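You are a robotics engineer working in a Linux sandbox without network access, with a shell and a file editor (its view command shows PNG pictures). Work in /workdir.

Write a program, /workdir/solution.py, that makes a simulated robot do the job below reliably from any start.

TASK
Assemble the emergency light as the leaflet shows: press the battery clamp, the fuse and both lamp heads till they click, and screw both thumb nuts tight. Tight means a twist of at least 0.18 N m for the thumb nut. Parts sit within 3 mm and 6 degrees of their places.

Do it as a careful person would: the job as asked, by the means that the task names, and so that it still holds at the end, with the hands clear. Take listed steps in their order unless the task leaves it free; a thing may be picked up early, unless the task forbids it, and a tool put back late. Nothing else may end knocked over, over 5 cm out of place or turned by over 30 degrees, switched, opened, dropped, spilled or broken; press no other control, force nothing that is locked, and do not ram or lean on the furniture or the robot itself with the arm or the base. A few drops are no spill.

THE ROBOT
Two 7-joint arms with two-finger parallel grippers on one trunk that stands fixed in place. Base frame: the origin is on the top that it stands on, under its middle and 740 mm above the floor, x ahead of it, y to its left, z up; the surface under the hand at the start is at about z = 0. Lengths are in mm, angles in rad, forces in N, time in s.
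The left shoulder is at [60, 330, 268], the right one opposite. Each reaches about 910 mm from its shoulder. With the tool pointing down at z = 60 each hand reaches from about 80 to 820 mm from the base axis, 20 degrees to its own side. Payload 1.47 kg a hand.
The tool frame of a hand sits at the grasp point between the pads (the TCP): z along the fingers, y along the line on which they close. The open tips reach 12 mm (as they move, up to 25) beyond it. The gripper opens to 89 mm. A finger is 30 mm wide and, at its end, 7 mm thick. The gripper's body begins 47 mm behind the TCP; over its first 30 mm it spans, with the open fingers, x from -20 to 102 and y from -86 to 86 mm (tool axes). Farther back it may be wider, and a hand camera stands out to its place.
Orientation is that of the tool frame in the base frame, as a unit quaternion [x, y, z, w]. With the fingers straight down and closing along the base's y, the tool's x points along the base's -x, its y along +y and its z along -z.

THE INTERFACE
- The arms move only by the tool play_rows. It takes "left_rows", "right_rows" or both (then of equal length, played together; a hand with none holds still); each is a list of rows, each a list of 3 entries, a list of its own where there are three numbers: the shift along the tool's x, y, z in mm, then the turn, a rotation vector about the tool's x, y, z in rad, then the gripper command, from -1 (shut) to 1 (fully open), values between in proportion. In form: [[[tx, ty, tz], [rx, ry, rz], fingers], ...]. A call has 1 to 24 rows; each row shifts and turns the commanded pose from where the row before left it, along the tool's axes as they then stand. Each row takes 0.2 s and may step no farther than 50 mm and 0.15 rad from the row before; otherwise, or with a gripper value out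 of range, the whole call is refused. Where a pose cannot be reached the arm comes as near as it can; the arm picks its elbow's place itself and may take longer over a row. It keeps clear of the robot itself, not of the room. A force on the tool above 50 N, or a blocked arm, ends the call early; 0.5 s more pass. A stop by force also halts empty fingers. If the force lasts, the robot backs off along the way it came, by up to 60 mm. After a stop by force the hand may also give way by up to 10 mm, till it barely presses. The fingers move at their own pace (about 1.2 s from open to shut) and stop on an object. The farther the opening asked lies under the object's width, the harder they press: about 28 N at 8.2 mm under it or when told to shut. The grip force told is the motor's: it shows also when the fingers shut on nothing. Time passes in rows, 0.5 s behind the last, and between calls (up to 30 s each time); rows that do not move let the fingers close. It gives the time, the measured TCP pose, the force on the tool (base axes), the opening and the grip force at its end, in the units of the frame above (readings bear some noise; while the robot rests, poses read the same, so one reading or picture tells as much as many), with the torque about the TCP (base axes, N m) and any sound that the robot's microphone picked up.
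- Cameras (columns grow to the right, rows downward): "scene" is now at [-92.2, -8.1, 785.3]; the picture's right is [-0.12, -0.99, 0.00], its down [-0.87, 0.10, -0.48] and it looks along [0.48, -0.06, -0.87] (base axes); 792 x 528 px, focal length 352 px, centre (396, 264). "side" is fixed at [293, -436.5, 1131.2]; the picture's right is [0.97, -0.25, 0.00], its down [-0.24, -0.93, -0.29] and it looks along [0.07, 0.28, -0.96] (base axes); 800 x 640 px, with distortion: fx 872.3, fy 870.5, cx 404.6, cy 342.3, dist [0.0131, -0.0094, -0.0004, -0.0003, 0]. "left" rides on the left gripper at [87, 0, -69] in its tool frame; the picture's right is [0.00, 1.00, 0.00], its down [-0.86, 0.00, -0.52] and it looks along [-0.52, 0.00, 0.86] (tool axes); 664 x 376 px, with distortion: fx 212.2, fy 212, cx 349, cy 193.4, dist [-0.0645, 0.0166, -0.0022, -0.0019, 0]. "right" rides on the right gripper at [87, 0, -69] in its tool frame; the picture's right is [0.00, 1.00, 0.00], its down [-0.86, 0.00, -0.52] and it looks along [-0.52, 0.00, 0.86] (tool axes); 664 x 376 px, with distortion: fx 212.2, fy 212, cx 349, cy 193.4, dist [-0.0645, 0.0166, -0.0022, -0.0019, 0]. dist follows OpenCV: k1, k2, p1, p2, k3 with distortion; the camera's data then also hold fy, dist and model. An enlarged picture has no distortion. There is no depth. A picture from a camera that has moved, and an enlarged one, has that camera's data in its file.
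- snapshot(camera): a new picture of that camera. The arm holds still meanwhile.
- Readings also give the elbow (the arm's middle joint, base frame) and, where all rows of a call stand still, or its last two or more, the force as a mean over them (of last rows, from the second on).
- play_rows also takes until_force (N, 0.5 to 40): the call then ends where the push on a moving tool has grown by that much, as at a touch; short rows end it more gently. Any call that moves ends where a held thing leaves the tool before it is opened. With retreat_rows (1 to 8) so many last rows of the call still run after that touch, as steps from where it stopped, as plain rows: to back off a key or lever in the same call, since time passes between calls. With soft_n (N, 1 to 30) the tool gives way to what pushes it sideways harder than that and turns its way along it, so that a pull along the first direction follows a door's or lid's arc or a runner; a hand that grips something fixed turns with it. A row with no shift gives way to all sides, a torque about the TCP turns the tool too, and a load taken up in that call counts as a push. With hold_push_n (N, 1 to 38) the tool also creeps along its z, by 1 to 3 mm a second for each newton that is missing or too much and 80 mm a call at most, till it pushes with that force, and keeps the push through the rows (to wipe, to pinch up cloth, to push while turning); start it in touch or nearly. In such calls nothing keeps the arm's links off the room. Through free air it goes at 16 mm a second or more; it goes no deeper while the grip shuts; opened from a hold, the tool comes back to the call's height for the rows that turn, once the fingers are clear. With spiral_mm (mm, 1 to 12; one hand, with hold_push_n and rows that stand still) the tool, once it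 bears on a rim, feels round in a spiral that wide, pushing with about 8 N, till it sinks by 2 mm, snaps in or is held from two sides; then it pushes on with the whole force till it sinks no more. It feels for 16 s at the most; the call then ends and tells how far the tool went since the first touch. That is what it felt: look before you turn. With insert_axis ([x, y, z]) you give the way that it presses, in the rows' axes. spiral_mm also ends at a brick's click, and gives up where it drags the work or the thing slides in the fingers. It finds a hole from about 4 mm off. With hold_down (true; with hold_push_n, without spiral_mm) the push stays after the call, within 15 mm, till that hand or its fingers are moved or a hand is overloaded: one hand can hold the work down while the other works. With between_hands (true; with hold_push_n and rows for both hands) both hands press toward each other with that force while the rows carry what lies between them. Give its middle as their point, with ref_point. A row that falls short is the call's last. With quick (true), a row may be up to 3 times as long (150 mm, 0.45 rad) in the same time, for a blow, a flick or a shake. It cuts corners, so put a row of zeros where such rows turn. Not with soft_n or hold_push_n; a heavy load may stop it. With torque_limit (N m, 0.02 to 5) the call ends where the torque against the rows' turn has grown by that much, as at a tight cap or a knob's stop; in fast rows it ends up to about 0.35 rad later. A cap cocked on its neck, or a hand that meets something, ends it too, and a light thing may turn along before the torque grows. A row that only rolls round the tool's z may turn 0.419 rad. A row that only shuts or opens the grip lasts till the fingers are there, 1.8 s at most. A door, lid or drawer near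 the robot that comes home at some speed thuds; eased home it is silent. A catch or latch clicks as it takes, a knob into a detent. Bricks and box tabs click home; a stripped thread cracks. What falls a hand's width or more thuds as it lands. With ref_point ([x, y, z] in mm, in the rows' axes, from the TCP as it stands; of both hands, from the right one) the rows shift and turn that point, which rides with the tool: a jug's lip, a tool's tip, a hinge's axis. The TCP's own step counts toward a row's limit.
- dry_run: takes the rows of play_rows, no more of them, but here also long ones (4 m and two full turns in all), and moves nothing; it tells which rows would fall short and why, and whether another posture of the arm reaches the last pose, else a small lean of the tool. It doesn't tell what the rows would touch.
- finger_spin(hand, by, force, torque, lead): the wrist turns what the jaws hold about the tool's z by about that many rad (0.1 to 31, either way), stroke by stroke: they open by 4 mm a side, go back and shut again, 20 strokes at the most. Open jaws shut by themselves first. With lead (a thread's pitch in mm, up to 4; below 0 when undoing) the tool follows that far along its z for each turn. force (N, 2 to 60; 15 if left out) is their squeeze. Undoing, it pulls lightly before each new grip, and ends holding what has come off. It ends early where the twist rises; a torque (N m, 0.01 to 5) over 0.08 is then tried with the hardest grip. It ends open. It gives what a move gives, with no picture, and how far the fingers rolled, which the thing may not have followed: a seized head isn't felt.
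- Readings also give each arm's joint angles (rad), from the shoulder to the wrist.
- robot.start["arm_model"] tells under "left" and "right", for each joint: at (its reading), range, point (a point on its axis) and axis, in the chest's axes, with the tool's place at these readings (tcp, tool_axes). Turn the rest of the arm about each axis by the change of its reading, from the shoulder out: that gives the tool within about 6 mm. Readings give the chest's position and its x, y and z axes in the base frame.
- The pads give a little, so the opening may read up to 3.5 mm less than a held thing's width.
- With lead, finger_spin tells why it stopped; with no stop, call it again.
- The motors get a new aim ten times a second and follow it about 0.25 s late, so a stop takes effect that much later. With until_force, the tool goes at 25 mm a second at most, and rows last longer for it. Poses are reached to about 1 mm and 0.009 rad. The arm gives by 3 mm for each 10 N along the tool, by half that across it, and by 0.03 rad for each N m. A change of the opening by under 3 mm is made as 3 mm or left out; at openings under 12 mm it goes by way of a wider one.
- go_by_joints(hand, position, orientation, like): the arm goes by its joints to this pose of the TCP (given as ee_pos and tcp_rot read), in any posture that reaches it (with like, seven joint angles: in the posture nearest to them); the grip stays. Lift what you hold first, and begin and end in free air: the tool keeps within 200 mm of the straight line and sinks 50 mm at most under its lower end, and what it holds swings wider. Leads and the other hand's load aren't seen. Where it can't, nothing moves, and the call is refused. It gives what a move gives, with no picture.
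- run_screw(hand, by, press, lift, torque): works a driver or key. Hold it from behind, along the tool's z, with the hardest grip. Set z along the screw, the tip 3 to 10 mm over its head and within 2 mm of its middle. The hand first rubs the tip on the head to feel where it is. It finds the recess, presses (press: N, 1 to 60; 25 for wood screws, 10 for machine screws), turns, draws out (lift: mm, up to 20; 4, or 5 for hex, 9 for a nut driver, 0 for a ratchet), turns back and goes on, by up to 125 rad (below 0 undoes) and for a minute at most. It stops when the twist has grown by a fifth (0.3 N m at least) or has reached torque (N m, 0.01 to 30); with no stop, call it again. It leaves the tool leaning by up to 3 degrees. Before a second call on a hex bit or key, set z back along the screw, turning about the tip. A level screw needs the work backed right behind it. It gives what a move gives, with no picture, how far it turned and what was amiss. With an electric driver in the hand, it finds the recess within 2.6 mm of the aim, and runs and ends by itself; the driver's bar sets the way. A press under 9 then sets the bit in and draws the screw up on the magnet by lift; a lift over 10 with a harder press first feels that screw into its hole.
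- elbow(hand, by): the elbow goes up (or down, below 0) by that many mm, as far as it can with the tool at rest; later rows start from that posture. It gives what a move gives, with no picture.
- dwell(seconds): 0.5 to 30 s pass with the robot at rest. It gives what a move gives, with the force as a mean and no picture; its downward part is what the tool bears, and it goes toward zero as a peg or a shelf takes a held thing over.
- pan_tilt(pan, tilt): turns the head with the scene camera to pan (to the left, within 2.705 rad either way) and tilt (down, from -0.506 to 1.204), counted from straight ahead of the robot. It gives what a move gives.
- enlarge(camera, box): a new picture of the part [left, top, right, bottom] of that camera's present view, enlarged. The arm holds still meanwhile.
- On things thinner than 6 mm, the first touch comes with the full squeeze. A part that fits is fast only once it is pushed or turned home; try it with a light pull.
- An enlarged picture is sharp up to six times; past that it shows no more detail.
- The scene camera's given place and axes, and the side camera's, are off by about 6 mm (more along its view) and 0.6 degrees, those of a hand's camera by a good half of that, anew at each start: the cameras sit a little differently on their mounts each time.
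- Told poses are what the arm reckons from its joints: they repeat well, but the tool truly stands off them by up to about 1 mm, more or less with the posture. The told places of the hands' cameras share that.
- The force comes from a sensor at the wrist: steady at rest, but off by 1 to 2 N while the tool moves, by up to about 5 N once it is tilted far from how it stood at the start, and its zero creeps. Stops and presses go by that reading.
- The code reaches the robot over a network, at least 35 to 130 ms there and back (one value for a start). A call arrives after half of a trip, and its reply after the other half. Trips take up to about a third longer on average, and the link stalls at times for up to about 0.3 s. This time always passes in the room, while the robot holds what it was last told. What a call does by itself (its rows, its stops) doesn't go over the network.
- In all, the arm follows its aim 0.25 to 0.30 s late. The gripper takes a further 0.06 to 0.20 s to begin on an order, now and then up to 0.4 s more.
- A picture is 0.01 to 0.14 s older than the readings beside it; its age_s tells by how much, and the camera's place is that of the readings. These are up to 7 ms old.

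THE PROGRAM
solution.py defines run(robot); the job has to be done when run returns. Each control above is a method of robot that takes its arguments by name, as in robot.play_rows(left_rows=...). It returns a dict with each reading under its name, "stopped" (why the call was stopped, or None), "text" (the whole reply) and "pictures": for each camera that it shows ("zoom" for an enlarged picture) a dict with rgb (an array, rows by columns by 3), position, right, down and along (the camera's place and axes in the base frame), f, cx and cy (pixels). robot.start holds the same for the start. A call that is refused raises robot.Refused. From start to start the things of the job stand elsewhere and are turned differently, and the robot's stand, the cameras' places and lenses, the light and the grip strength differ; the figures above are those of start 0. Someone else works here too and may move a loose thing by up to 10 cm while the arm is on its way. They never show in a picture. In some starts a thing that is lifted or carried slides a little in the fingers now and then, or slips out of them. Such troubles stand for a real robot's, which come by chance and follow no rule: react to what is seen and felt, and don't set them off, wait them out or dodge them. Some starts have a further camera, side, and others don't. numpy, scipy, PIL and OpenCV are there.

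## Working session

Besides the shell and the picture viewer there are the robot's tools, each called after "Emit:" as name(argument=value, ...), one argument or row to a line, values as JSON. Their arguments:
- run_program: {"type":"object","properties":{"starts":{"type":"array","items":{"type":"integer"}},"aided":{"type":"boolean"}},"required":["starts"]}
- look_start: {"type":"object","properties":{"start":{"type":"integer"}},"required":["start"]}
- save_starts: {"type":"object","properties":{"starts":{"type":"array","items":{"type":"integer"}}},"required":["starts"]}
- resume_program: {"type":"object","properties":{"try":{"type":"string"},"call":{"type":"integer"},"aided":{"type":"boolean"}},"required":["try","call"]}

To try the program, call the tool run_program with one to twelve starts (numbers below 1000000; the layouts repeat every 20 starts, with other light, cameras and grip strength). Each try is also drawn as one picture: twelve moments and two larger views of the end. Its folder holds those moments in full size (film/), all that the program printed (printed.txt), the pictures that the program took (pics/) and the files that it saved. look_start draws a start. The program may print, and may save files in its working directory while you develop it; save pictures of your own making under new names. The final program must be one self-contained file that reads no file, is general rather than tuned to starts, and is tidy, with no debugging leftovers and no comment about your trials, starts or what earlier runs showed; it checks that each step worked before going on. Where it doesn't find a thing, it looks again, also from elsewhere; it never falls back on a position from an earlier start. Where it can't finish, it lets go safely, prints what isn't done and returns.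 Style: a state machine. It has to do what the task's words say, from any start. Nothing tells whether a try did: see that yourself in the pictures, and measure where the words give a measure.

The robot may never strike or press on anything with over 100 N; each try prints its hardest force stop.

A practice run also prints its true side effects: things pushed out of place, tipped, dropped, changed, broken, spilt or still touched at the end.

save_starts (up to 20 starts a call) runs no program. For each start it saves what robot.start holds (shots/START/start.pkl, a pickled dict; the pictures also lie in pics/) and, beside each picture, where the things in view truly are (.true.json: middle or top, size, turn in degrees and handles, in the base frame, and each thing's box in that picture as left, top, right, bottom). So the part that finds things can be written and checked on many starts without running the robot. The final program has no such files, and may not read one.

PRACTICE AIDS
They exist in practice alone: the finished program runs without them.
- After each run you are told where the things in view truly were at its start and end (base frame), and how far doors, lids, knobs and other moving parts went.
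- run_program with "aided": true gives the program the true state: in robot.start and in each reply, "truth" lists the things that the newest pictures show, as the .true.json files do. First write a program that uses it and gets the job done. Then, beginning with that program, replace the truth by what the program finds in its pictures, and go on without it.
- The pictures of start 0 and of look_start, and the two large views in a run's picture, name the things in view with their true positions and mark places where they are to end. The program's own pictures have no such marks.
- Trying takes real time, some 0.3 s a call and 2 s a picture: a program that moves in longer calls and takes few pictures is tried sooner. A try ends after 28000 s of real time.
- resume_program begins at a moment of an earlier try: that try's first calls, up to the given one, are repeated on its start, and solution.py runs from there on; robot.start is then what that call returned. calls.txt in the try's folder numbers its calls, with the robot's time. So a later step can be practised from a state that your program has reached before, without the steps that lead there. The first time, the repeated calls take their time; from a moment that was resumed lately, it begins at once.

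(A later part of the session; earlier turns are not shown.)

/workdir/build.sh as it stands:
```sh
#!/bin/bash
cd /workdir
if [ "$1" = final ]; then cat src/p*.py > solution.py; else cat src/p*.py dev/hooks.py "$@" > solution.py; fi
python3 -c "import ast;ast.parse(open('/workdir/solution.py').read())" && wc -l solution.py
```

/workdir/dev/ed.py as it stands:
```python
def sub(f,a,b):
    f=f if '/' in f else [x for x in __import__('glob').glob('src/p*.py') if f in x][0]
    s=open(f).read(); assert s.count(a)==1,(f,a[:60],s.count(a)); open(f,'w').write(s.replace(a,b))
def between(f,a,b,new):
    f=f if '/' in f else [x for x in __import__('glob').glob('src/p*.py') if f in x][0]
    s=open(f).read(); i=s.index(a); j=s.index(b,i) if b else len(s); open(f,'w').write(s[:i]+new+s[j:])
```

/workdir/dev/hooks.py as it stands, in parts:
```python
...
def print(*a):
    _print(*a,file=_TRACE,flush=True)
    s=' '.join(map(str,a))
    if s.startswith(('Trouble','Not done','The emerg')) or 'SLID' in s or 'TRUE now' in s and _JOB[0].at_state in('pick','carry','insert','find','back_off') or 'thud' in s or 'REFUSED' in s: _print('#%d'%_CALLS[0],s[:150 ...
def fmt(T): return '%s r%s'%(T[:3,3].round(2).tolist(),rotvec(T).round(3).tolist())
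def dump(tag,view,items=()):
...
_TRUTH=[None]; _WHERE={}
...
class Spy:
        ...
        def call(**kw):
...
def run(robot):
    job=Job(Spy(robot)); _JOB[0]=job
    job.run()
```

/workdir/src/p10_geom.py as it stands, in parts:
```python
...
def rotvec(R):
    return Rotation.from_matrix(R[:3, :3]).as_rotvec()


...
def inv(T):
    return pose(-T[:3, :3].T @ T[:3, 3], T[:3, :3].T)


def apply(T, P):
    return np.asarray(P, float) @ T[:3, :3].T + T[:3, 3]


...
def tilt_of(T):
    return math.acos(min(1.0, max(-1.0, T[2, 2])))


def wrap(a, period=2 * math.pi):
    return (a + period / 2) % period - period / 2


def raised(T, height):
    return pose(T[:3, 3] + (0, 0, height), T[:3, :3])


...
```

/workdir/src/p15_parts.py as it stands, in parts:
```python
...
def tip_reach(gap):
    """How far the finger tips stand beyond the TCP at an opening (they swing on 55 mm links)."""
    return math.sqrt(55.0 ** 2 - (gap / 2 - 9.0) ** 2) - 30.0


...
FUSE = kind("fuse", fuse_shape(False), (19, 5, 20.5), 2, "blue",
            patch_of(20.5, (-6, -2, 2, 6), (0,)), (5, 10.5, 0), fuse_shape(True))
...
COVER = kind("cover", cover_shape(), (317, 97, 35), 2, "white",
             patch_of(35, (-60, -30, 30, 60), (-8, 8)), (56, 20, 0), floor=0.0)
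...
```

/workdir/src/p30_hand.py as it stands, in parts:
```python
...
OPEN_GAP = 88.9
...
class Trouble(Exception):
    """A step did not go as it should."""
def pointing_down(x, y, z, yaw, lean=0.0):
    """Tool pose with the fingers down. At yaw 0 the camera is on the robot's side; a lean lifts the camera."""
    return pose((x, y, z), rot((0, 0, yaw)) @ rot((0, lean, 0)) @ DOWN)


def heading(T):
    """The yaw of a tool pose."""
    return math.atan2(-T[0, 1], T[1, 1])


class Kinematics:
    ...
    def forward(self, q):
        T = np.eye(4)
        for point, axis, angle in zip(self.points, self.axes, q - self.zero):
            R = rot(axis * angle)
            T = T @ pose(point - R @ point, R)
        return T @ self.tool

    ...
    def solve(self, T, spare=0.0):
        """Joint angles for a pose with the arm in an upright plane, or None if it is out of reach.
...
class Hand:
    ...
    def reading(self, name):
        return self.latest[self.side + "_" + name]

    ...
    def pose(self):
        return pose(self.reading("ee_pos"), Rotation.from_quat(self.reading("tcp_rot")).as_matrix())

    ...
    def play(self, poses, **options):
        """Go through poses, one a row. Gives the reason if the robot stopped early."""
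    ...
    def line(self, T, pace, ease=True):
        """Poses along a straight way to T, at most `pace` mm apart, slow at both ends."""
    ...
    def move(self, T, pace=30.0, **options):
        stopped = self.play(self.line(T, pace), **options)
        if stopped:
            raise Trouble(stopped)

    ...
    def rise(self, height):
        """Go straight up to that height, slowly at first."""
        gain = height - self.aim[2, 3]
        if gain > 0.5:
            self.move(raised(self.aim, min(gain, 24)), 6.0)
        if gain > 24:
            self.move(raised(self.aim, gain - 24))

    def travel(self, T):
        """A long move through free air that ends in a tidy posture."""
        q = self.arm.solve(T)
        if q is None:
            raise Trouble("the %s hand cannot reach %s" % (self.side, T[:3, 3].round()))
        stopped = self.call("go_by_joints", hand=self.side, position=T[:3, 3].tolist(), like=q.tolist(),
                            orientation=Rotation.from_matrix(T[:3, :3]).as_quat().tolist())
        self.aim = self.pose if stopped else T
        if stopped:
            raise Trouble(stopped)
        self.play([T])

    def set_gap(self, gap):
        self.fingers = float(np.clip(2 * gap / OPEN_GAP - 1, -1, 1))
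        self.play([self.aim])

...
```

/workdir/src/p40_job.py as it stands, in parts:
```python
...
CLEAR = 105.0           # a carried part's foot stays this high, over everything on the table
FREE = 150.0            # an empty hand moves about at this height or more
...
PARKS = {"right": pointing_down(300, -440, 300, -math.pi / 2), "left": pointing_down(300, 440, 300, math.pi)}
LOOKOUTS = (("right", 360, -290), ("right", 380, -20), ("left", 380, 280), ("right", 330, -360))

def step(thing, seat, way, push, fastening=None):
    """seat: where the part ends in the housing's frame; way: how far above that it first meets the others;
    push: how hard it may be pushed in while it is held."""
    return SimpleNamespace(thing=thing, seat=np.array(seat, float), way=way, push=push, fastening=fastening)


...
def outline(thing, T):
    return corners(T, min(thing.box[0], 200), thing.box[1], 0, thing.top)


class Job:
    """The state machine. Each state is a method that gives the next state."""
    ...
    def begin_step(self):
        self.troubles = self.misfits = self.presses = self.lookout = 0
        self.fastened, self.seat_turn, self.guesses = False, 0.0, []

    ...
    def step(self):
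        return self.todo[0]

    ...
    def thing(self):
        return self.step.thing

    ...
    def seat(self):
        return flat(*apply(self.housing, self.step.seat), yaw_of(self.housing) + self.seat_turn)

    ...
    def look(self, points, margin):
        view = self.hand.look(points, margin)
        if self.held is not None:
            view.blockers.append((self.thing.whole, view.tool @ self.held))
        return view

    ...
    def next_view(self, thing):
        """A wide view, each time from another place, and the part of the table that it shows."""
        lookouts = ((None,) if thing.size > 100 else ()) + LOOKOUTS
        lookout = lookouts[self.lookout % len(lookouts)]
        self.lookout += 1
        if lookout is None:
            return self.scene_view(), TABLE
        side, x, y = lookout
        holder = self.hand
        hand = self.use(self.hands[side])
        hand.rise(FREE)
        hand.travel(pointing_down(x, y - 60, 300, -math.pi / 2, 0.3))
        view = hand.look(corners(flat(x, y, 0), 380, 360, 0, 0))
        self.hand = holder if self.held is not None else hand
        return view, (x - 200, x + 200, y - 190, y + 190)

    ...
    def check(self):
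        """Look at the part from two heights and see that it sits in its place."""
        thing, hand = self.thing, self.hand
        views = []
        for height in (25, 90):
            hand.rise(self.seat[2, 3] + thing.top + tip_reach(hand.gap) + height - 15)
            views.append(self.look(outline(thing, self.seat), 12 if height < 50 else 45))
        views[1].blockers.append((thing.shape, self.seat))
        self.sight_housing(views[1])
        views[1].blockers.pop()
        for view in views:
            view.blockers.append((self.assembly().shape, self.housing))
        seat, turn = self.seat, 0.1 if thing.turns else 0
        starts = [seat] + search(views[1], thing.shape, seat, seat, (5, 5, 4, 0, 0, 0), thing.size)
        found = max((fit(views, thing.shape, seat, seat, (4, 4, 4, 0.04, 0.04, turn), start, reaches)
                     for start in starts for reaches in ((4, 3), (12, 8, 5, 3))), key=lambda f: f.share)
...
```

View /workdir/tmp/s.jpg

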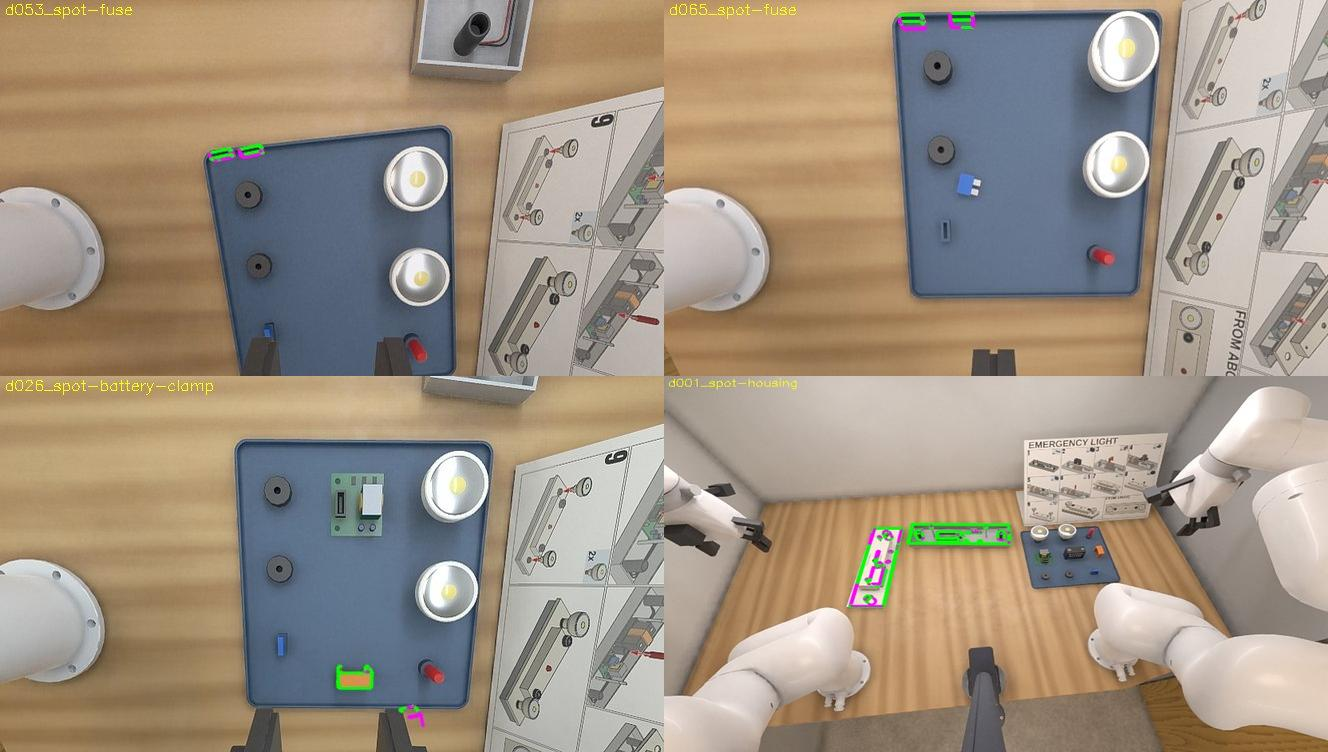

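```bash
cd /workdir && df -h . | tail -1 && du -sh runs && cat > tmp/e.py <<'E'
exec(open('dev/ed.py').read())
between('hand','    def travel','    def set_gap','''    def travel(self, T, q=None, splits=2):
        """A long move through free air that ends in a tidy posture; in stages if it is refused as a whole."""
        q = self.arm.solve(T) if q is None else q
        if q is None:
            raise Trouble("the %s hand cannot reach %s" % (self.side, T[:3, 3].round()))
        try:
            stopped = self.call("go_by_joints", hand=self.side, position=T[:3, 3].tolist(), like=q.tolist(),
                                orientation=Rotation.from_matrix(T[:3, :3]).as_quat().tolist())
        except self.robot.Refused:
            if not splits:
                raise
            between = (np.array(self.reading("joint angles")) + q) / 2
            halfway = self.arm.forward(between)
            halfway[2, 3] = max(halfway[2, 3], T[2, 3] + 30, self.aim[2, 3] + 30)
            self.travel(halfway, between, splits - 1)
            return self.travel(T, q, splits - 1)
        self.aim = self.pose if stopped else T
        if stopped:
            raise Trouble(stopped)
        self.play([T])

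''')
sub('job','''LOOKOUTS = (("right", 360, -290), ("right", 380, -20), ("left", 380, 280), ("right", 330, -360))''','''LOOKOUTS = (("right", 360, -295), ("right", 380, 0), ("left", 380, 295), ("right", 330, -380))''')
sub('job','pointing_down(x, y - 60, 300, -math.pi / 2, 0.3)','pointing_down(x, y - 90, 330, -math.pi / 2, 0.3)')
sub('job','''        for height in (25, 90):
            hand.rise(self.seat[2, 3] + thing.top + tip_reach(hand.gap) + height - 15)
            views.append(self.look(outline(thing, self.seat), 12 if height < 50 else 45))
''','''        low = self.seat[2, 3] + thing.top + tip_reach(hand.gap) + 10
        hand.rise(low)
        views = [self.look(outline(thing, self.seat), 12)]
        hand.rise(low + 65)
        if tilt_of(hand.aim) < math.pi - 0.1:
            hand.move(pointing_down(*self.seat[:2, 3], low + 65, heading(hand.aim)))
        views.append(self.look(outline(thing, self.seat), 45))
''')
sub('job','''        views = []
        low =''','''        low =''')
E
python3 tmp/e.py; cat > dev/dropexp.py <<'E'

# ======== experiment: drop parts, record how they land
import random as _random
def _keep(tag,view,j,extra):
    ok,png=cv2.imencode('.png',view.rgb)
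    _pickle.dump(dict(png=png,T=view.T,f=view.f,c=view.c,dist=view.dist,tool=getattr(view,'tool',None),gap=j.hand.gap,truth=_TRUTH[0],housing=j.housing,placed=extra['placed'],**{k:v for k,v in extra.items() if k!='placed'}),open('drop_%02d_%s.pk'%(extra['k'],tag),'wb'))
_NAMES={'battery':'backup battery','battery clamp':'battery clamp','charger board':'charger board','fuse':'blade fuse','test plunger':'test plunger','cover':'light cover','thumb nut':'thumb nut','lamp head':'lamp head'}
def _things():
    tr=_TRUTH[0]; return tr['things'] if isinstance(tr,dict) else tr
def run(robot):
    job=Job(Spy(robot)); _JOB[0]=job
    rng=_random.Random(int(abs(robot.start['left_ee_pos'][0]*10+robot.start['pictures']['scene']['position'][0]*100)))
    keep=rng.choice([0,0,1,2,3,3,3,4,4,6,6,8]); _print('assemble',keep)
    carry=job.carry
    def drop():
        k=10-len(job.todo)
        if k<keep: return carry()
        th,hand=job.thing,job.hand; phase=rng.choice(['lift','lift','travel','travel','seat'])
        def letgo(): hand.fingers=2*max(12.5,th.width+5)/OPEN_GAP-1
        top=raised(hand.aim,CLEAR-(hand.aim@job.held)[2,3]); over=raised(job.goal,CLEAR-job.seat[2,3])
        if phase=='lift':
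            hand.move(raised(hand.aim,rng.uniform(25,100))); letgo(); hand.play([hand.aim])
        elif phase=='travel' and abs(wrap(heading(top)-heading(over)))<2:
            hand.move(top); way=hand.line(over,30.); n=rng.randrange(1,len(way)-1); rows=[]; way=[hand.aim]+way
            for i,(a,b) in enumerate(zip(way,way[1:])):
                if i==n: letgo()
                s=inv(a)@b; rows.append([s[:3,3].tolist(),rotvec(s).tolist(),hand.fingers])
            rows=rows[:24]; hand.call('play_rows',**{hand.side+'_rows':rows}); hand.aim=hand.pose
        else:
            phase='seat'; hand.move(top); hand.travel(over); hand.move(raised(over,-rng.uniform(0,1)**2*(CLEAR-job.seat[2,3]-job.step.way-12))); letgo(); hand.play([hand.aim])
        at=(hand.pose@job.held)[:3,3]; job.held=None; hand.rise(FREE)
        ex=dict(k=k,placed=keep,name=th.name,phase=phase,at=at,was=job.part)
        old=[np.array(c) for c in _SEEN.get(th.name,[])]
        job.lookout=0; found=None
        for i in range(3):
            view,region=job.next_view(FUSE); _keep('wide%d'%i,view,job,dict(ex,region=region))
            c=[t for t in _things() if t['name']==_NAMES[th.name] and (t['tilt']>1 or not any(np.linalg.norm(np.array(t['centre'])-o)<3 for o in old))]
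            c=[t for t in c if region[0]<t['centre'][0]<region[1] and region[2]<t['centre'][1]<region[3] and not any(np.linalg.norm(np.array(t['centre'])-o)<3 for o in _LAND)]
            if c:
                found=c[0]; _LAND.append(np.array(found['centre'])); ex['true']=found; p=np.array(found['centre'],float); r=max(th.size,th.top)/2+20; hand=job.hand
                _keep('zoom',hand.look(p,r),job,ex)
                try:
                    for n,yaw in enumerate((-1.6,0.0)):
                        hand.travel(pointing_down(p[0],p[1],max(FREE,p[2]+110),yaw)); _keep('near%d'%n,hand.look(p,r),job,ex)
                except Trouble as e: pass
                break
        _print('DROP',th.name,phase,'from',at.round().tolist(),'->',found and (found['centre'],found['yaw'],found['tilt']), found and apply(inv(job.housing),found['centre']).round().tolist())
        job.todo.pop(0); job.begin_step()
        if th is COVER or len(job.todo)<=max(0,10-keep-6): job.todo[:]=[s for s in job.todo if False] if th is not COVER else job.todo
        if job.todo and job.thing is COVER and rng.random()<0.6: job.todo.pop(0)
        return job.resume
    drop.__name__='carry'; job.carry=drop
    for t in robot.start['truth']['things'] if isinstance(robot.start['truth'],dict) else robot.start['truth']:
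        for k,v in _NAMES.items():
            if v==t['name']: _SEEN.setdefault(k,[]).append(t['centre'])
    pick=job.pick
    def pick2():
        for t in _things():
            for k,v in _NAMES.items():
                if v==t['name'] and t['tilt']<1 and np.linalg.norm(np.array(t['centre'][:2])-job.part[:2,3])>25: _SEEN.setdefault(k,[]).append(t['centre'])
        return pick()
    pick2.__name__='pick'; job.pick=pick2
    job.run()
_SEEN={}; _LAND=[]
E
sed -i "s/if s.startswith(('Trouble','Not done','The emerg')) or/if s.startswith(('Trouble','The emerg')) or/" dev/hooks.py
python3 - <<'E'
s=open('/workdir/dev/hooks.py').read()
s=s.replace("    job.run()\n","    job.run()\n    if job.todo: _print('NOT DONE from',job.thing.name)\n")
s=s.replace("or 'TRUE now' in s and _JOB[0].at_state in('pick','carry','insert','find','back_off') or 'thud' in s or 'REFUSED' in s:","or 'TRUE now' in s and _JOB[0].at_state in('pick','carry','insert') or 'REFUSED' in s:")
open('/workdir/dev/hooks.py','w').write(s)
E
./build.sh dev/dropexp.py
```

```text
/dev/vda        252G  2.5G   79G   4% /
1.1G	runs
1517 solution.py
```

Emit:
run_program(
  starts=[20,21,22,23,24,25,26,27,28,32],
  aided=true,
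)

```text
start 20: the program ran to its end; ended at 292 s after 202 calls; force stops 0; side effects: none; picture: runs/010_start20/film.png
truly, at the start (base frame, mm): emergency light housing middle [453.0, 46.0, 37.0], turned -90.0 degrees; backup battery middle [317.0, -317.0, 26.0], turned -95.0 degrees; charger board middle [324.0, -227.0, 18.0], turned -95.0 degrees; test plunger middle [389.0, -393.0, 29.0], turned -95.0 degrees; light cover middle [348.0, 282.0, 18.0], turned 1.0 degrees; battery clamp middle [310.0, -393.0, 20.0], turned -95.0 degrees; blade fuse middle [238.0, -355.0, 14.0], turned -95.0 degrees; thumb nut middle [251.0, -211.0, 11.0], turned -95.0 degrees; lamp head middle [403.0, -228.0, 33.0], turned -95.0 degrees; thumb nut middle [245.0, -280.0, 11.0], turned -95.0 degrees; lamp head middle [395.0, -313.0, 33.0], turned -95.0 degrees; emergency light leaflet middle [585.0, -344.0, 133.0], turned -90.0 degrees; light parts tray middle [323.0, -302.0, 10.0], turned -95.0 degrees
truly, at the end (base frame, mm): emergency light housing middle [453.0, 46.0, 37.0], turned -90.0 degrees; backup battery middle [453.0, 86.0, 28.0], turned -90.0 degrees; charger board middle [432.0, 17.0, 24.0], turned 36.0 degrees; test plunger middle [389.0, -393.0, 29.0], turned -95.0 degrees; light cover middle [348.0, 282.0, 18.0], turned 1.0 degrees; battery clamp middle [453.0, 86.0, 38.0], turned -90.0 degrees; blade fuse middle [238.0, -355.0, 14.0], turned -95.0 degrees; thumb nut middle [251.0, -211.0, 11.0], turned -95.0 degrees; lamp head middle [403.0, -228.0, 33.0], turned -95.0 degrees; thumb nut middle [245.0, -280.0, 11.0], turned -95.0 degrees; lamp head middle [395.0, -313.0, 33.0], turned -95.0 degrees; light parts tray middle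 [323.0, -302.0, 10.0], turned -95.0 degrees; emergency light leaflet middle [585.0, -344.0, 133.0], turned -90.0 degrees
assemble 3
#99   TRUE held battery clamp off(tool) [0.2, 0.4, 3.7] tilt 0 SLID
#162 Trouble in carry: stopped (right hand): the held thing left the tool; the commanded pose is now the measured one
#165 Trouble in find: the charger board does not show
#168 Trouble in find: the charger board does not show
#173 Trouble in find: the charger board does not show
#178 Trouble in find: the charger board does not show
#181 Trouble in find: the charger board does not show
#184 Trouble in find: the charger board does not show
#189 Trouble in find: the charger board does not show
#194 Trouble in find: the charger board does not show
#197 Trouble in find: the charger board does not show
#200 Trouble in find: the charger board does not show

start 21: the program ran to its end; ended at 378 s after 268 calls; force stops 0; side effects: none; picture: runs/010_start21/film.png
truly, at the start (base frame, mm): emergency light housing middle [496.0, 25.0, 37.0], turned -89.0 degrees; backup battery middle [362.0, -310.0, 26.0], turned -98.0 degrees; charger board middle [374.0, -221.0, 18.0], turned -98.0 degrees; test plunger middle [429.0, -390.0, 29.0], turned -98.0 degrees; light cover middle [383.0, 265.0, 18.0], turned -5.0 degrees; battery clamp middle [351.0, -387.0, 20.0], turned -98.0 degrees; blade fuse middle [281.0, -345.0, 14.0], turned -98.0 degrees; thumb nut middle [301.0, -201.0, 11.0], turned -98.0 degrees; lamp head middle [452.0, -227.0, 33.0], turned -98.0 degrees; thumb nut middle [291.0, -270.0, 11.0], turned -98.0 degrees; lamp head middle [440.0, -311.0, 33.0], turned -98.0 degrees; emergency light leaflet middle [630.0, -374.0, 133.0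], turned -91.0 degrees; light parts tray middle [369.0, -296.0, 10.0], turned -98.0 degrees
truly, at the end (base frame, mm): emergency light housing middle [496.0, 25.0, 37.0], turned -89.0 degrees; backup battery middle [495.0, 66.0, 28.0], turned -89.0 degrees; charger board middle [469.0, -62.0, 40.0], turned -86.0 degrees; test plunger middle [429.0, -390.0, 29.0], turned -105.0 degrees; light cover middle [383.0, 261.0, 18.0], turned -5.0 degrees; battery clamp middle [496.0, 63.0, 39.0], turned -87.0 degrees; blade fuse middle [282.0, -344.0, 14.0], turned -96.0 degrees; thumb nut middle [495.0, 107.0, 72.0], turned -100.0 degrees; lamp head middle [452.0, -227.0, 33.0], turned -98.0 degrees; thumb nut middle [292.0, -270.0, 11.0], turned -98.0 degrees; lamp head middle [440.0, -311.0, 33.0], turned -98.0 degrees; light parts tray middle [369.0, -296.0, 10.0], turned -98.0 degrees; emergency light leaflet middle [630.0, -374.0, 133.0], turned -91.0 degrees
assemble 1
#99   TRUE now battery clamp [495.0, 63.0, 39.0] yaw -87.0 tilt 0
DROP battery clamp travel from [495.0, 64.0, 104.0] -> ([495.0, 63.0, 39.0], -87.0, 0) [-39.0, -0.0, 39.0]
#128   TRUE now charger board [469.0, -62.0, 40.0] yaw -86.0 tilt 31
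DROP charger board travel from [496.0, -17.0, 104.0] -> ([469.0, -62.0, 40.0], -86.0, 31) [86.0, -28.0, 40.0]
DROP fuse lift from [280.0, -346.0, 68.0] -> None None
DROP test plunger lift from [428.0, -390.0, 101.0] -> None None
#216   TRUE now light cover [383.0, 261.0, 18.0] yaw -5.0 tilt 0
DROP cover lift from [383.0, 265.0, 53.0] -> ([383.0, 261.0, 18.0], -5.0, 0) [-238.0, -110.0, 18.0]
#256   TRUE now thumb nut [495.0, 107.0, 72.0] yaw -100.0 tilt 0
DROP thumb nut seat from [495.0, 106.0, 92.0] -> ([495.0, 107.0, 72.0], -100.0, 0) [-83.0, 0.0, 72.0]
#268 The emergency light is assembled.

start 22: the program ran to its end; ended at 616 s after 460 calls; force stops 0; side effects: none; picture: runs/010_start22/film.png
truly, at the start (base frame, mm): emergency light housing middle [490.0, 79.0, 37.0], turned -70.0 degrees; backup battery middle [374.0, -268.0, 26.0], turned -91.0 degrees; charger board middle [375.0, -178.0, 18.0], turned -91.0 degrees; test plunger middle [451.0, -339.0, 29.0], turned -91.0 degrees; light cover middle [393.0, 348.0, 18.0], turned 11.0 degrees; battery clamp middle [372.0, -345.0, 20.0], turned -91.0 degrees; blade fuse middle [298.0, -311.0, 14.0], turned -91.0 degrees; thumb nut middle [300.0, -166.0, 11.0], turned -91.0 degrees; lamp head middle [453.0, -174.0, 33.0], turned -91.0 degrees; thumb nut middle [299.0, -236.0, 11.0], turned -91.0 degrees; lamp head middle [452.0, -259.0, 33.0], turned -91.0 degrees; light parts tray middle [379.0, -253.0, 10.0], turned -91.0 degrees; emergency light leaflet middle [628.0, -336.0, 133.0], turned -88.0 degrees
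truly, at the end (base frame, mm): emergency light housing middle [490.0, 79.0, 37.0], turned -70.0 degrees; backup battery middle [475.0, 116.0, 28.0], turned -70.0 degrees; charger board middle [505.0, 41.0, 26.0], turned -70.0 degrees; test plunger middle [490.0, 79.0, 42.0], turned -70.0 degrees; light cover middle [489.0, 80.0, 42.0], turned 110.0 degrees; battery clamp middle [476.0, 117.0, 38.0], turned -70.0 degrees; blade fuse middle [490.0, 35.0, 28.0], turned -70.0 degrees; thumb nut middle [461.0, 156.0, 72.0], turned -72.0 degrees; lamp head middle [428.0, 13.0, 17.0], turned -84.0 degrees; thumb nut middle [299.0, -237.0, 11.0], turned -91.0 degrees; lamp head middle [512.0, -141.0, 21.0], turned -67.0 degrees; light parts tray middle [379.0, -253.0, 10.0], turned -91.0 degrees; emergency light leaflet middle [628.0, -336.0, 133.0], turned -89.0 degrees
assemble 6
#365   TRUE now thumb nut [461.0, 156.0, 72.0] yaw -72.0 tilt 0
DROP thumb nut seat from [460.0, 156.0, 102.0] -> ([461.0, 156.0, 72.0], -72.0, 0) [-82.0, 0.0, 72.0]
DROP thumb nut lift from [299.0, -237.0, 78.0] -> None None
#423   TRUE now lamp head [428.0, 13.0, 17.0] yaw -84.0 tilt 64
DROP lamp head travel from [445.0, 199.0, 105.0] -> ([428.0, 13.0, 17.0], -84.0, 64) [40.0, -81.0, 17.0]
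#451   TRUE now lamp head [512.0, -141.0, 21.0] yaw -67.0 tilt 53
DROP lamp head travel from [534.0, -41.0, 105.0] -> ([512.0, -141.0, 21.0], -67.0, 53) [214.0, -56.0, 21.0]
#460 The emergency light is assembled.

start 23: the program ran to its end; ended at 558 s after 379 calls; force stops 0; side effects: none; picture: runs/010_start23/film.png
truly, at the start (base frame, mm): emergency light housing middle [498.0, 77.0, 37.0], turned -96.0 degrees; backup battery middle [361.0, -259.0, 26.0], turned -96.0 degrees; charger board middle [371.0, -169.0, 18.0], turned -96.0 degrees; test plunger middle [430.0, -337.0, 29.0], turned -96.0 degrees; light cover middle [400.0, 349.0, 18.0], turned 6.0 degrees; battery clamp middle [352.0, -335.0, 20.0], turned -96.0 degrees; blade fuse middle [281.0, -295.0, 14.0], turned -96.0 degrees; thumb nut middle [297.0, -151.0, 11.0], turned -96.0 degrees; lamp head middle [449.0, -173.0, 33.0], turned -96.0 degrees; thumb nut middle [289.0, -221.0, 11.0], turned -96.0 degrees; lamp head middle [439.0, -258.0, 33.0], turned -96.0 degrees; light parts tray middle [367.0, -245.0, 10.0], turned -96.0 degrees; emergency light leaflet middle [623.0, -314.0, 133.0], turned -91.0 degrees
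truly, at the end (base frame, mm): 
assemble 3
DROP fuse lift from [282.0, -295.0, 104.0] -> None None
DROP test plunger lift from [431.0, -337.0, 96.0] -> None None
DROP cover lift from [400.0, 349.0, 86.0] -> None None
DROP thumb nut travel from [506.0, 159.0, 105.0] -> None None
DROP thumb nut lift from [289.0, -221.0, 62.0] -> None None
DROP lamp head travel from [511.0, 205.0, 105.0] -> None None
#379 The emergency light is assembled.

start 24: the program ran to its end; ended at 337 s after 224 calls; force stops 0; side effects: none; picture: runs/010_start24/film.png
truly, at the start (base frame, mm): emergency light housing middle [506.0, 73.0, 37.0], turned -96.0 degrees; backup battery middle [365.0, -270.0, 26.0], turned -97.0 degrees; charger board middle [377.0, -180.0, 18.0], turned -97.0 degrees; test plunger middle [434.0, -349.0, 29.0], turned -97.0 degrees; light cover middle [387.0, 333.0, 18.0], turned 11.0 degrees; battery clamp middle [355.0, -346.0, 20.0], turned -97.0 degrees; blade fuse middle [285.0, -305.0, 14.0], turned -97.0 degrees; thumb nut middle [304.0, -161.0, 11.0], turned -97.0 degrees; lamp head middle [455.0, -185.0, 33.0], turned -97.0 degrees; thumb nut middle [295.0, -230.0, 11.0], turned -97.0 degrees; lamp head middle [444.0, -270.0, 33.0], turned -97.0 degrees; light parts tray middle [372.0, -256.0, 10.0], turned -97.0 degrees; emergency light leaflet middle [634.0, -330.0, 133.0], turned -90.0 degrees
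truly, at the end (base frame, mm): emergency light housing middle [506.0, 73.0, 37.0], turned -96.0 degrees; backup battery middle [365.0, -270.0, 26.0], turned -99.0 degrees; charger board middle [498.0, 36.0, 31.0], turned -98.0 degrees; test plunger middle [434.0, -349.0, 29.0], turned -116.0 degrees; light cover middle [387.0, 333.0, 18.0], turned 11.0 degrees; battery clamp middle [413.0, -335.0, 18.0], turned 143.0 degrees; blade fuse middle [285.0, -305.0, 14.0], turned -97.0 degrees; thumb nut middle [353.0, -176.0, 11.0], turned -101.0 degrees; lamp head middle [455.0, -186.0, 33.0], turned -97.0 degrees; thumb nut middle [295.0, -230.0, 11.0], turned -97.0 degrees; lamp head middle [444.0, -270.0, 33.0], turned -97.0 degrees; light parts tray middle [372.0, -256.0, 10.0], turned -97.0 degrees; emergency light leaflet middle [634.0, -330.0, 133.0], turned -90.0 degrees
assemble 0
DROP battery lift from [365.0, -271.0, 72.0] -> None None
#78   TRUE now battery clamp [413.0, -335.0, 18.0] yaw 143.0 tilt 90
DROP battery clamp travel from [510.0, 112.0, 104.0] -> ([413.0, -335.0, 18.0], 143.0, 90) [415.0, -49.0, 17.0]
#105   TRUE now charger board [498.0, 36.0, 31.0] yaw -98.0 tilt 13
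DROP charger board seat from [502.0, 32.0, 81.0] -> ([498.0, 36.0, 31.0], -98.0, 13) [37.0, -4.0, 31.0]
DROP fuse lift from [286.0, -305.0, 47.0] -> None None
DROP test plunger lift from [433.0, -349.0, 89.0] -> None None
#186   TRUE now thumb nut [352.0, -175.0, 11.0] yaw -97.0 tilt 0
#186 Trouble in pick: the thumb nut is not where it was seen
DROP thumb nut lift from [352.0, -175.0, 86.0] -> ([353.0, -176.0, 11.0], -101.0, 0) [264.0, -125.0, 11.0]
#224 The emergency light is assembled.

start 25: the program ran to its end; ended at 625 s after 436 calls; force stops 0; side effects: none; picture: runs/010_start25/film.png
truly, at the start (base frame, mm): emergency light housing middle [496.0, 66.0, 37.0], turned -83.0 degrees; backup battery middle [369.0, -266.0, 26.0], turned -94.0 degrees; charger board middle [375.0, -176.0, 18.0], turned -94.0 degrees; test plunger middle [442.0, -341.0, 29.0], turned -94.0 degrees; light cover middle [409.0, 320.0, 18.0], turned -3.0 degrees; battery clamp middle [364.0, -342.0, 20.0], turned -94.0 degrees; blade fuse middle [291.0, -305.0, 14.0], turned -94.0 degrees; thumb nut middle [301.0, -161.0, 11.0], turned -94.0 degrees; lamp head middle [453.0, -176.0, 33.0], turned -94.0 degrees; thumb nut middle [296.0, -231.0, 11.0], turned -94.0 degrees; lamp head middle [447.0, -261.0, 33.0], turned -94.0 degrees; light parts tray middle [375.0, -251.0, 10.0], turned -94.0 degrees; emergency light leaflet middle [622.0, -320.0, 133.0], turned -90.0 degrees
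truly, at the end (base frame, mm): emergency light housing middle [496.0, 66.0, 37.0], turned -83.0 degrees; backup battery middle [492.0, 106.0, 28.0], turned -84.0 degrees; charger board middle [501.0, 25.0, 26.0], turned -83.0 degrees; test plunger middle [470.0, -301.0, 13.0], turned 72.0 degrees; light cover middle [488.0, 99.0, 68.0], turned 82.0 degrees; battery clamp middle [492.0, 106.0, 38.0], turned -84.0 degrees; blade fuse middle [485.0, 23.0, 28.0], turned 97.0 degrees; thumb nut middle [388.0, -58.0, 7.0], turned -21.0 degrees; lamp head middle [545.0, 543.0, 17.0], turned 35.0 degrees; thumb nut middle [299.0, -229.0, 11.0], turned -95.0 degrees; lamp head middle [237.0, -201.0, 17.0], turned -168.0 degrees; light parts tray middle [375.0, -251.0, 10.0], turned -94.0 degrees; emergency light leaflet middle [622.0, -320.0, 133.0], turned -90.0 degrees
assemble 4
#116 Trouble in insert: the battery clamp stops 27.9 mm short
#279   TRUE now test plunger [470.0, -301.0, 13.0] yaw 72.0 tilt 77
DROP test plunger travel from [496.0, 66.0, 105.0] -> ([470.0, -301.0, 13.0], 72.0, 77) [361.0, -67.0, 13.0]
#304   TRUE now light cover [488.0, 98.0, 68.0] yaw 82.0 tilt 9
DROP cover travel from [496.0, 65.0, 104.0] -> ([488.0, 98.0, 68.0], 82.0, 9) [-33.0, -4.0, 68.0]
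#337   TRUE now thumb nut [388.0, -58.0, 7.0] yaw -21.0 tilt 180
DROP thumb nut travel from [487.0, 147.0, 105.0] -> ([388.0, -58.0, 7.0], -21.0, 180) [111.0, -121.0, 7.0]
#367   TRUE now thumb nut [299.0, -231.0, 11.0] yaw -96.0 tilt 0
DROP thumb nut lift from [296.0, -231.0, 84.0] -> ([299.0, -231.0, 11.0], -96.0, 0) [272.0, -229.0, 11.0]
#399   TRUE now lamp head [545.0, 543.0, 17.0] yaw 35.0 tilt 64
DROP lamp head seat from [482.0, 193.0, 100.0] -> None None
#427   TRUE now lamp head [237.0, -201.0, 17.0] yaw -168.0 tilt 64
DROP lamp head lift from [447.0, -262.0, 103.0] -> ([237.0, -201.0, 17.0], -168.0, 64) [236.0, -287.0, 17.0]
#436 The emergency light is assembled.

start 26: the program ran to its end; ended at 598 s after 461 calls; force stops 0; side effects: none; picture: runs/010_start26/film.png
truly, at the start (base frame, mm): emergency light housing middle [505.0, 79.0, 37.0], turned -95.0 degrees; backup battery middle [385.0, -255.0, 26.0], turned -90.0 degrees; charger board middle [385.0, -165.0, 18.0], turned -90.0 degrees; test plunger middle [463.0, -325.0, 29.0], turned -90.0 degrees; light cover middle [385.0, 342.0, 18.0], turned 9.0 degrees; battery clamp middle [385.0, -332.0, 20.0], turned -90.0 degrees; blade fuse middle [310.0, -300.0, 14.0], turned -90.0 degrees; thumb nut middle [310.0, -155.0, 11.0], turned -90.0 degrees; lamp head middle [463.0, -160.0, 33.0], turned -90.0 degrees; thumb nut middle [310.0, -225.0, 11.0], turned -90.0 degrees; lamp head middle [463.0, -245.0, 33.0], turned -90.0 degrees; emergency light leaflet middle [622.0, -320.0, 133.0], turned -90.0 degrees; light parts tray middle [390.0, -240.0, 10.0], turned -90.0 degrees
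truly, at the end (base frame, mm): emergency light housing middle [504.0, 79.0, 37.0], turned -95.0 degrees; backup battery middle [507.0, 119.0, 28.0], turned -95.0 degrees; charger board middle [502.0, 38.0, 26.0], turned -95.0 degrees; test plunger middle [504.0, 79.0, 42.0], turned -95.0 degrees; light cover middle [504.0, 80.0, 42.0], turned 85.0 degrees; battery clamp middle [508.0, 119.0, 38.0], turned -94.0 degrees; blade fuse middle [486.0, 39.0, 28.0], turned -95.0 degrees; thumb nut middle [309.0, -155.0, 11.0], turned -90.0 degrees; lamp head middle [462.0, -161.0, 33.0], turned -96.0 degrees; thumb nut middle [309.0, -226.0, 11.0], turned -90.0 degrees; lamp head middle [517.0, -129.0, 24.0], turned -70.0 degrees; light parts tray middle [389.0, -240.0, 10.0], turned -90.0 degrees; emergency light leaflet middle [622.0, -320.0, 133.0], turned -90.0 degrees
assemble 6
#47   TRUE held backup battery off(tool) [0.2, -0.3, 11.8] tilt 0 SLID
#162   TRUE held charger board off(tool) [0.2, -0.3, 6.0] tilt 1 SLID
DROP thumb nut lift from [310.0, -155.0, 38.0] -> None None
DROP thumb nut lift from [309.0, -226.0, 86.0] -> None None
DROP lamp head lift from [462.0, -245.0, 70.0] -> None None
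#452   TRUE now lamp head [517.0, -129.0, 24.0] yaw -70.0 tilt 51
DROP lamp head travel from [495.0, -49.0, 105.0] -> ([517.0, -129.0, 24.0], -70.0, 51) [206.0, 28.0, 24.0]
#461 The emergency light is assembled.

start 27: the program ran to its end; ended at 624 s after 466 calls; force stops 0; side effects: none; picture: runs/010_start27/film.png
truly, at the start (base frame, mm): emergency light housing middle [491.0, -14.0, 37.0], turned -98.0 degrees; backup battery middle [363.0, -350.0, 26.0], turned -92.0 degrees; charger board middle [367.0, -261.0, 18.0], turned -92.0 degrees; test plunger middle [438.0, -424.0, 29.0], turned -92.0 degrees; light cover middle [385.0, 252.0, 18.0], turned -16.0 degrees; battery clamp middle [359.0, -427.0, 20.0], turned -92.0 degrees; blade fuse middle [286.0, -392.0, 14.0], turned -92.0 degrees; thumb nut middle [292.0, -247.0, 11.0], turned -92.0 degrees; lamp head middle [445.0, -259.0, 33.0], turned -92.0 degrees; thumb nut middle [289.0, -317.0, 11.0], turned -92.0 degrees; lamp head middle [441.0, -344.0, 33.0], turned -92.0 degrees; light parts tray middle [368.0, -336.0, 10.0], turned -92.0 degrees; emergency light leaflet middle [610.0, -447.0, 133.0], turned -91.0 degrees
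truly, at the end (base frame, mm): emergency light housing middle [491.0, -14.0, 37.0], turned -98.0 degrees; backup battery middle [496.0, 26.0, 28.0], turned -98.0 degrees; charger board middle [485.0, -55.0, 26.0], turned -98.0 degrees; test plunger middle [490.0, -14.0, 42.0], turned -101.0 degrees; light cover middle [490.0, -14.0, 42.0], turned 82.0 degrees; battery clamp middle [496.0, 26.0, 38.0], turned -98.0 degrees; blade fuse middle [469.0, -52.0, 28.0], turned -97.0 degrees; thumb nut middle [502.0, 68.0, 72.0], turned -110.0 degrees; lamp head middle [509.0, 109.0, 61.0], turned -110.0 degrees; thumb nut middle [460.0, -119.0, 40.0], turned -68.0 degrees; lamp head middle [465.0, -270.0, 23.0], turned -27.0 degrees; light parts tray middle [368.0, -336.0, 10.0], turned -93.0 degrees; emergency light leaflet middle [610.0, -447.0, 133.0], turned -91.0 degrees
assemble 6
#39   TRUE now backup battery [311.0, -387.0, 26.0] yaw -93.0 tilt 0
#39 Trouble in pick: the battery is not where it was seen
#112   TRUE held battery clamp off(tool) [0.5, -0.5, 2.4] tilt 0 SLID
#371   TRUE now thumb nut [502.0, 68.0, 72.0] yaw -110.0 tilt 0
DROP thumb nut seat from [502.0, 67.0, 99.0] -> ([502.0, 68.0, 72.0], -110.0, 0) [-83.0, -1.0, 72.0]
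#400   TRUE now thumb nut [460.0, -119.0, 40.0] yaw -68.0 tilt 180
DROP thumb nut travel from [479.0, -95.0, 105.0] -> ([460.0, -119.0, 40.0], -68.0, 180) [108.0, -16.0, 40.0]
#429   TRUE now lamp head [509.0, 109.0, 61.0] yaw -110.0 tilt 11
DROP lamp head seat from [509.0, 112.0, 67.0] -> ([509.0, 109.0, 61.0], -110.0, 11) [-125.0, 0.0, 61.0]
#457   TRUE now lamp head [465.0, -270.0, 23.0] yaw -27.0 tilt 61
DROP lamp head travel from [472.0, -141.0, 105.0] -> ([465.0, -270.0, 23.0], -27.0, 61) [257.0, 10.0, 23.0]
#466 The emergency light is assembled.

start 28: the program ran to its end; ended at 562 s after 402 calls; force stops 0; side effects: none; picture: runs/010_start28/film.png
truly, at the start (base frame, mm): emergency light housing middle [495.0, 69.0, 37.0], turned -95.0 degrees; backup battery middle [371.0, -263.0, 26.0], turned -90.0 degrees; charger board middle [370.0, -173.0, 18.0], turned -90.0 degrees; test plunger middle [449.0, -332.0, 29.0], turned -90.0 degrees; light cover middle [388.0, 332.0, 18.0], turned 4.0 degrees; battery clamp middle [371.0, -340.0, 20.0], turned -90.0 degrees; blade fuse middle [296.0, -308.0, 14.0], turned -90.0 degrees; thumb nut middle [295.0, -163.0, 11.0], turned -90.0 degrees; lamp head middle [448.0, -167.0, 33.0], turned -90.0 degrees; thumb nut middle [296.0, -233.0, 11.0], turned -90.0 degrees; lamp head middle [449.0, -252.0, 33.0], turned -90.0 degrees; light parts tray middle [376.0, -248.0, 10.0], turned -90.0 degrees; emergency light leaflet middle [628.0, -327.0, 133.0], turned -91.0 degrees
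truly, at the end (base frame, mm): emergency light housing middle [495.0, 69.0, 37.0], turned -95.0 degrees; backup battery middle [498.0, 109.0, 28.0], turned -95.0 degrees; charger board middle [490.0, 29.0, 26.0], turned -95.0 degrees; test plunger middle [449.0, -332.0, 29.0], turned -89.0 degrees; light cover middle [389.0, 338.0, 18.0], turned 4.0 degrees; battery clamp middle [498.0, 109.0, 38.0], turned -95.0 degrees; blade fuse middle [296.0, -308.0, 14.0], turned -90.0 degrees; thumb nut middle [502.0, 151.0, 72.0], turned -83.0 degrees; lamp head middle [506.0, 196.0, 55.0], turned -95.0 degrees; thumb nut middle [298.0, -233.0, 11.0], turned -90.0 degrees; lamp head middle [449.0, -252.0, 33.0], turned -90.0 degrees; light parts tray middle [376.0, -248.0, 10.0], turned -90.0 degrees; emergency light leaflet middle [628.0, -327.0, 133.0], turned -91.0 degrees
assemble 3
#91   TRUE now battery clamp [406.0, -303.0, 20.0] yaw -86.0 tilt 0
#91 Trouble in pick: the battery clamp is not where it was seen
DROP fuse lift from [296.0, -308.0, 44.0] -> None None
DROP test plunger lift from [449.0, -332.0, 64.0] -> None None
#280   TRUE now light cover [389.0, 338.0, 18.0] yaw 4.0 tilt 0
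DROP cover lift from [389.0, 331.0, 42.0] -> ([389.0, 338.0, 18.0], 4.0, 0) [-258.0, -131.0, 18.0]
#320   TRUE now thumb nut [502.0, 151.0, 72.0] yaw -83.0 tilt 0
DROP thumb nut seat from [502.0, 150.0, 98.0] -> ([502.0, 151.0, 72.0], -83.0, 0) [-83.0, -1.0, 72.0]
DROP thumb nut lift from [296.0, -233.0, 71.0] -> None None
#385   TRUE now lamp head [506.0, 196.0, 55.0] yaw -95.0 tilt 0
DROP lamp head seat from [508.0, 196.0, 103.0] -> ([506.0, 196.0, 55.0], -95.0, 0) [-128.0, -1.0, 55.0]
#402 The emergency light is assembled.

start 32: the program ran to its end; ended at 497 s after 346 calls; force stops 0; side effects: none; picture: runs/010_start32/film.png
truly, at the start (base frame, mm): emergency light housing middle [455.0, 43.0, 37.0], turned -78.0 degrees; backup battery middle [316.0, -303.0, 26.0], turned -92.0 degrees; charger board middle [320.0, -213.0, 18.0], turned -92.0 degrees; test plunger middle [391.0, -377.0, 29.0], turned -92.0 degrees; light cover middle [341.0, 296.0, 18.0], turned 10.0 degrees; battery clamp middle [313.0, -380.0, 20.0], turned -92.0 degrees; blade fuse middle [240.0, -345.0, 14.0], turned -92.0 degrees; thumb nut middle [246.0, -200.0, 11.0], turned -92.0 degrees; lamp head middle [399.0, -212.0, 33.0], turned -92.0 degrees; thumb nut middle [243.0, -270.0, 11.0], turned -92.0 degrees; lamp head middle [395.0, -297.0, 33.0], turned -92.0 degrees; emergency light leaflet middle [581.0, -366.0, 133.0], turned -89.0 degrees; light parts tray middle [322.0, -289.0, 10.0], turned -92.0 degrees
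truly, at the end (base frame, mm): emergency light housing middle [455.0, 43.0, 37.0], turned -78.0 degrees; backup battery middle [447.0, 82.0, 28.0], turned -78.0 degrees; charger board middle [463.0, 2.0, 26.0], turned -78.0 degrees; test plunger middle [407.0, -49.0, 6.0], turned 28.0 degrees; light cover middle [341.0, 296.0, 18.0], turned 10.0 degrees; battery clamp middle [447.0, 82.0, 38.0], turned -78.0 degrees; blade fuse middle [427.0, 40.0, 9.0], turned -12.0 degrees; thumb nut middle [240.0, -200.0, 11.0], turned -94.0 degrees; lamp head middle [304.0, -209.0, 33.0], turned -79.0 degrees; thumb nut middle [472.0, -38.0, 72.0], turned 98.0 degrees; lamp head middle [395.0, -297.0, 33.0], turned -93.0 degrees; light parts tray middle [322.0, -288.0, 10.0], turned -93.0 degrees; emergency light leaflet middle [581.0, -366.0, 133.0], turned -89.0 degrees
assemble 3
#47   TRUE held backup battery off(tool) [1.2, -1.0, 5.8] tilt 0 SLID
#207    #207 go_by_joints REFUSED it found no way there; nothing moved
#218   TRUE now blade fuse [427.0, 40.0, 9.0] yaw -12.0 tilt 90
DROP fuse seat from [448.0, -2.0, 67.0] -> ([427.0, 40.0, 9.0], -12.0, 90) [-4.0, -28.0, 9.0]
#246   TRUE now test plunger [407.0, -49.0, 6.0] yaw 28.0 tilt 90
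DROP test plunger travel from [455.0, 41.0, 104.0] -> ([407.0, -49.0, 6.0], 28.0, 90) [79.0, -66.0, 6.0]
#280   TRUE now thumb nut [240.0, -200.0, 11.0] yaw -94.0 tilt 0
DROP thumb nut lift from [246.0, -200.0, 96.0] -> ([240.0, -200.0, 11.0], -94.0, 0) [194.0, -259.0, 11.0]
#309   TRUE now thumb nut [472.0, -38.0, 72.0] yaw 98.0 tilt 0
DROP thumb nut seat from [472.0, -39.0, 101.0] -> ([472.0, -38.0, 72.0], 98.0, 0) [81.0, 0.0, 72.0]
#337   TRUE now lamp head [304.0, -209.0, 33.0] yaw -79.0 tilt 180
DROP lamp head lift from [398.0, -213.0, 103.0] -> ([304.0, -209.0, 33.0], -79.0, 180) [215.0, -198.0, 33.0]
#346 The emergency light is assembled.
```

```bash
cd /workdir && awk '/== pick charger/,/== find/' runs/010_start20/trace.txt | cut -c1-200 | head -24; grep -n -A25 'DROP\|== carry thumb\|== pick thumb' runs/010_start23/trace.txt | cut -c1-200 | tail -5; tail -12 runs/010_start23/trace.txt | cut -c1-250; ls runs/010_start23/*.pk | wc -l;  ls runs/010_start*/*.pk | wc -l
```

```text
== pick charger board #149
   #150 t210 r go_by_joints/pick p[335.9, -227.4, 144.3] F[-0.4, 0.1, -0.1] gap 42.0/0.1 
   #151 t211 r rows/travel p[336.0, -227.6, 144.5] F[-0.4, 0.2, -0.1] gap 42.0/0.2 
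   #152 t212 r rows/set_gap p[336.0, -227.6, 144.5] F[-0.3, 0.1, -0.1] gap 33.2/0.2 
  fit/sight_part d [-0.39, 0.24, -0.12] r[-0.002, -0.001, -0.014] at [324.2, -226.7, 3.9] share 0.99 n400 d043 0.0s
  locate/sight_part d [-0.41, 0.25, -0.1] r[-0.002, -0.002, -0.014] at [324.2, -226.7, 3.9] share 0.99 n400 d044 0.6s
   #154 t214 r rows/move p[336.0, -227.6, 144.4] F[-0.5, 0.1, 0.0] gap 33.2/0.0 
   #155 t219 r rows/move{'until_force': 5} p[335.9, -227.6, 66.6] F[-0.6, 0.1, 0.1] gap 33.2/0.1 
  fit/sight_part d [0.15, 0.03, -0.01] r[-0.0, -0.0, 0.0] at [324.2, -226.8, 4.0] share 0.97 n343 d045 0.0s
   #157 t220 r rows/move p[336.1, -227.5, 63.1] F[-0.5, -0.1, 0.1] gap 33.2/0.1 
   #158 t222 r rows/move{'until_force': 5} p[335.8, -227.4, 42.8] F[-0.6, 0.1, -0.1] gap 33.2/0.1 
   #159 t224 r rows/set_gap p[335.9, -227.3, 42.8] F[-0.3, 0.2, 0.1] gap 20.6/27.4 
== carry charger board #159
   #160 t226 r rows/move p[336.6, -227.7, 66.8] F[-0.5, 0.0, -0.9] gap 20.6/27.9 
   #161 t228 r rows/move p[336.3, -227.8, 143.9] F[-0.4, 0.1, -0.9] gap 20.6/27.8 
   #162 t230 r go_by_joints/carry p[433.4, -79.6, 162.9] F[-4.5, 3.9, -2.6] gap 0.0/21.4 stopped (right hand): the held thing left the tool; the commanded pose is now the measured one
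Trouble in carry: stopped (right hand): the held thing left the tool; the commanded pose is now the measured one
== back_off charger board #162
== find charger board #162
394-   #342 t498 r rows/travel p[300.2, -440.1, 300.1] F[0.3, 0.2, 0.3] gap 29.5/0.0 
395-   #343 t501 l go_by_joints/next_view p[380.1, 204.9, 329.5] F[0.7, 0.4, -0.1] gap 29.5/0.1 
396-   #344 t502 l rows/travel p[380.0, 205.1, 329.5] F[0.7, 0.4, -0.4] gap 29.5/0.1 
397-== find lamp head #345
398-   #346 t506 l go_by_joints/park p[299.8, 439.8, 300.0] F[0.6, -0.1, -0.1] gap 29.5/0.1 
   #367 t542 r go_by_joints/next_view p[360.0, -385.3, 330.4] F[0.2, 0.1, 0.4] gap 29.5/0.0 
   #368 t543 r rows/travel p[360.0, -385.3, 330.4] F[0.3, 0.0, 0.3] gap 29.5/0.0 
   #370 t545 r go_by_joints/next_view p[380.1, -89.4, 329.8] F[0.1, 0.1, 0.5] gap 29.5/0.0 
   #371 t546 r rows/travel p[380.3, -89.9, 329.8] F[0.0, 0.1, 0.3] gap 29.5/0.0 
   #373 t548 r go_by_joints/park p[300.0, -440.5, 299.6] F[0.5, 0.3, 0.7] gap 29.5/0.1 
   #374 t549 r rows/travel p[300.4, -440.2, 299.7] F[0.5, 0.3, 0.4] gap 29.5/0.1 
   #375 t552 l go_by_joints/next_view p[380.3, 204.6, 330.3] F[0.8, 0.3, 0.0] gap 57.2/0.1 
   #376 t553 l rows/travel p[380.1, 204.8, 330.3] F[0.7, 0.4, -0.1] gap 57.2/0.0 
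== finish  #377
   #378 t557 l go_by_joints/park p[299.6, 440.4, 299.9] F[0.3, -0.1, -0.2] gap 57.2/0.0 
   #379 t558 l rows/travel p[299.8, 440.3, 300.0] F[0.4, -0.1, -0.4] gap 57.2/0.0 
The emergency light is assembled.
18
186
```

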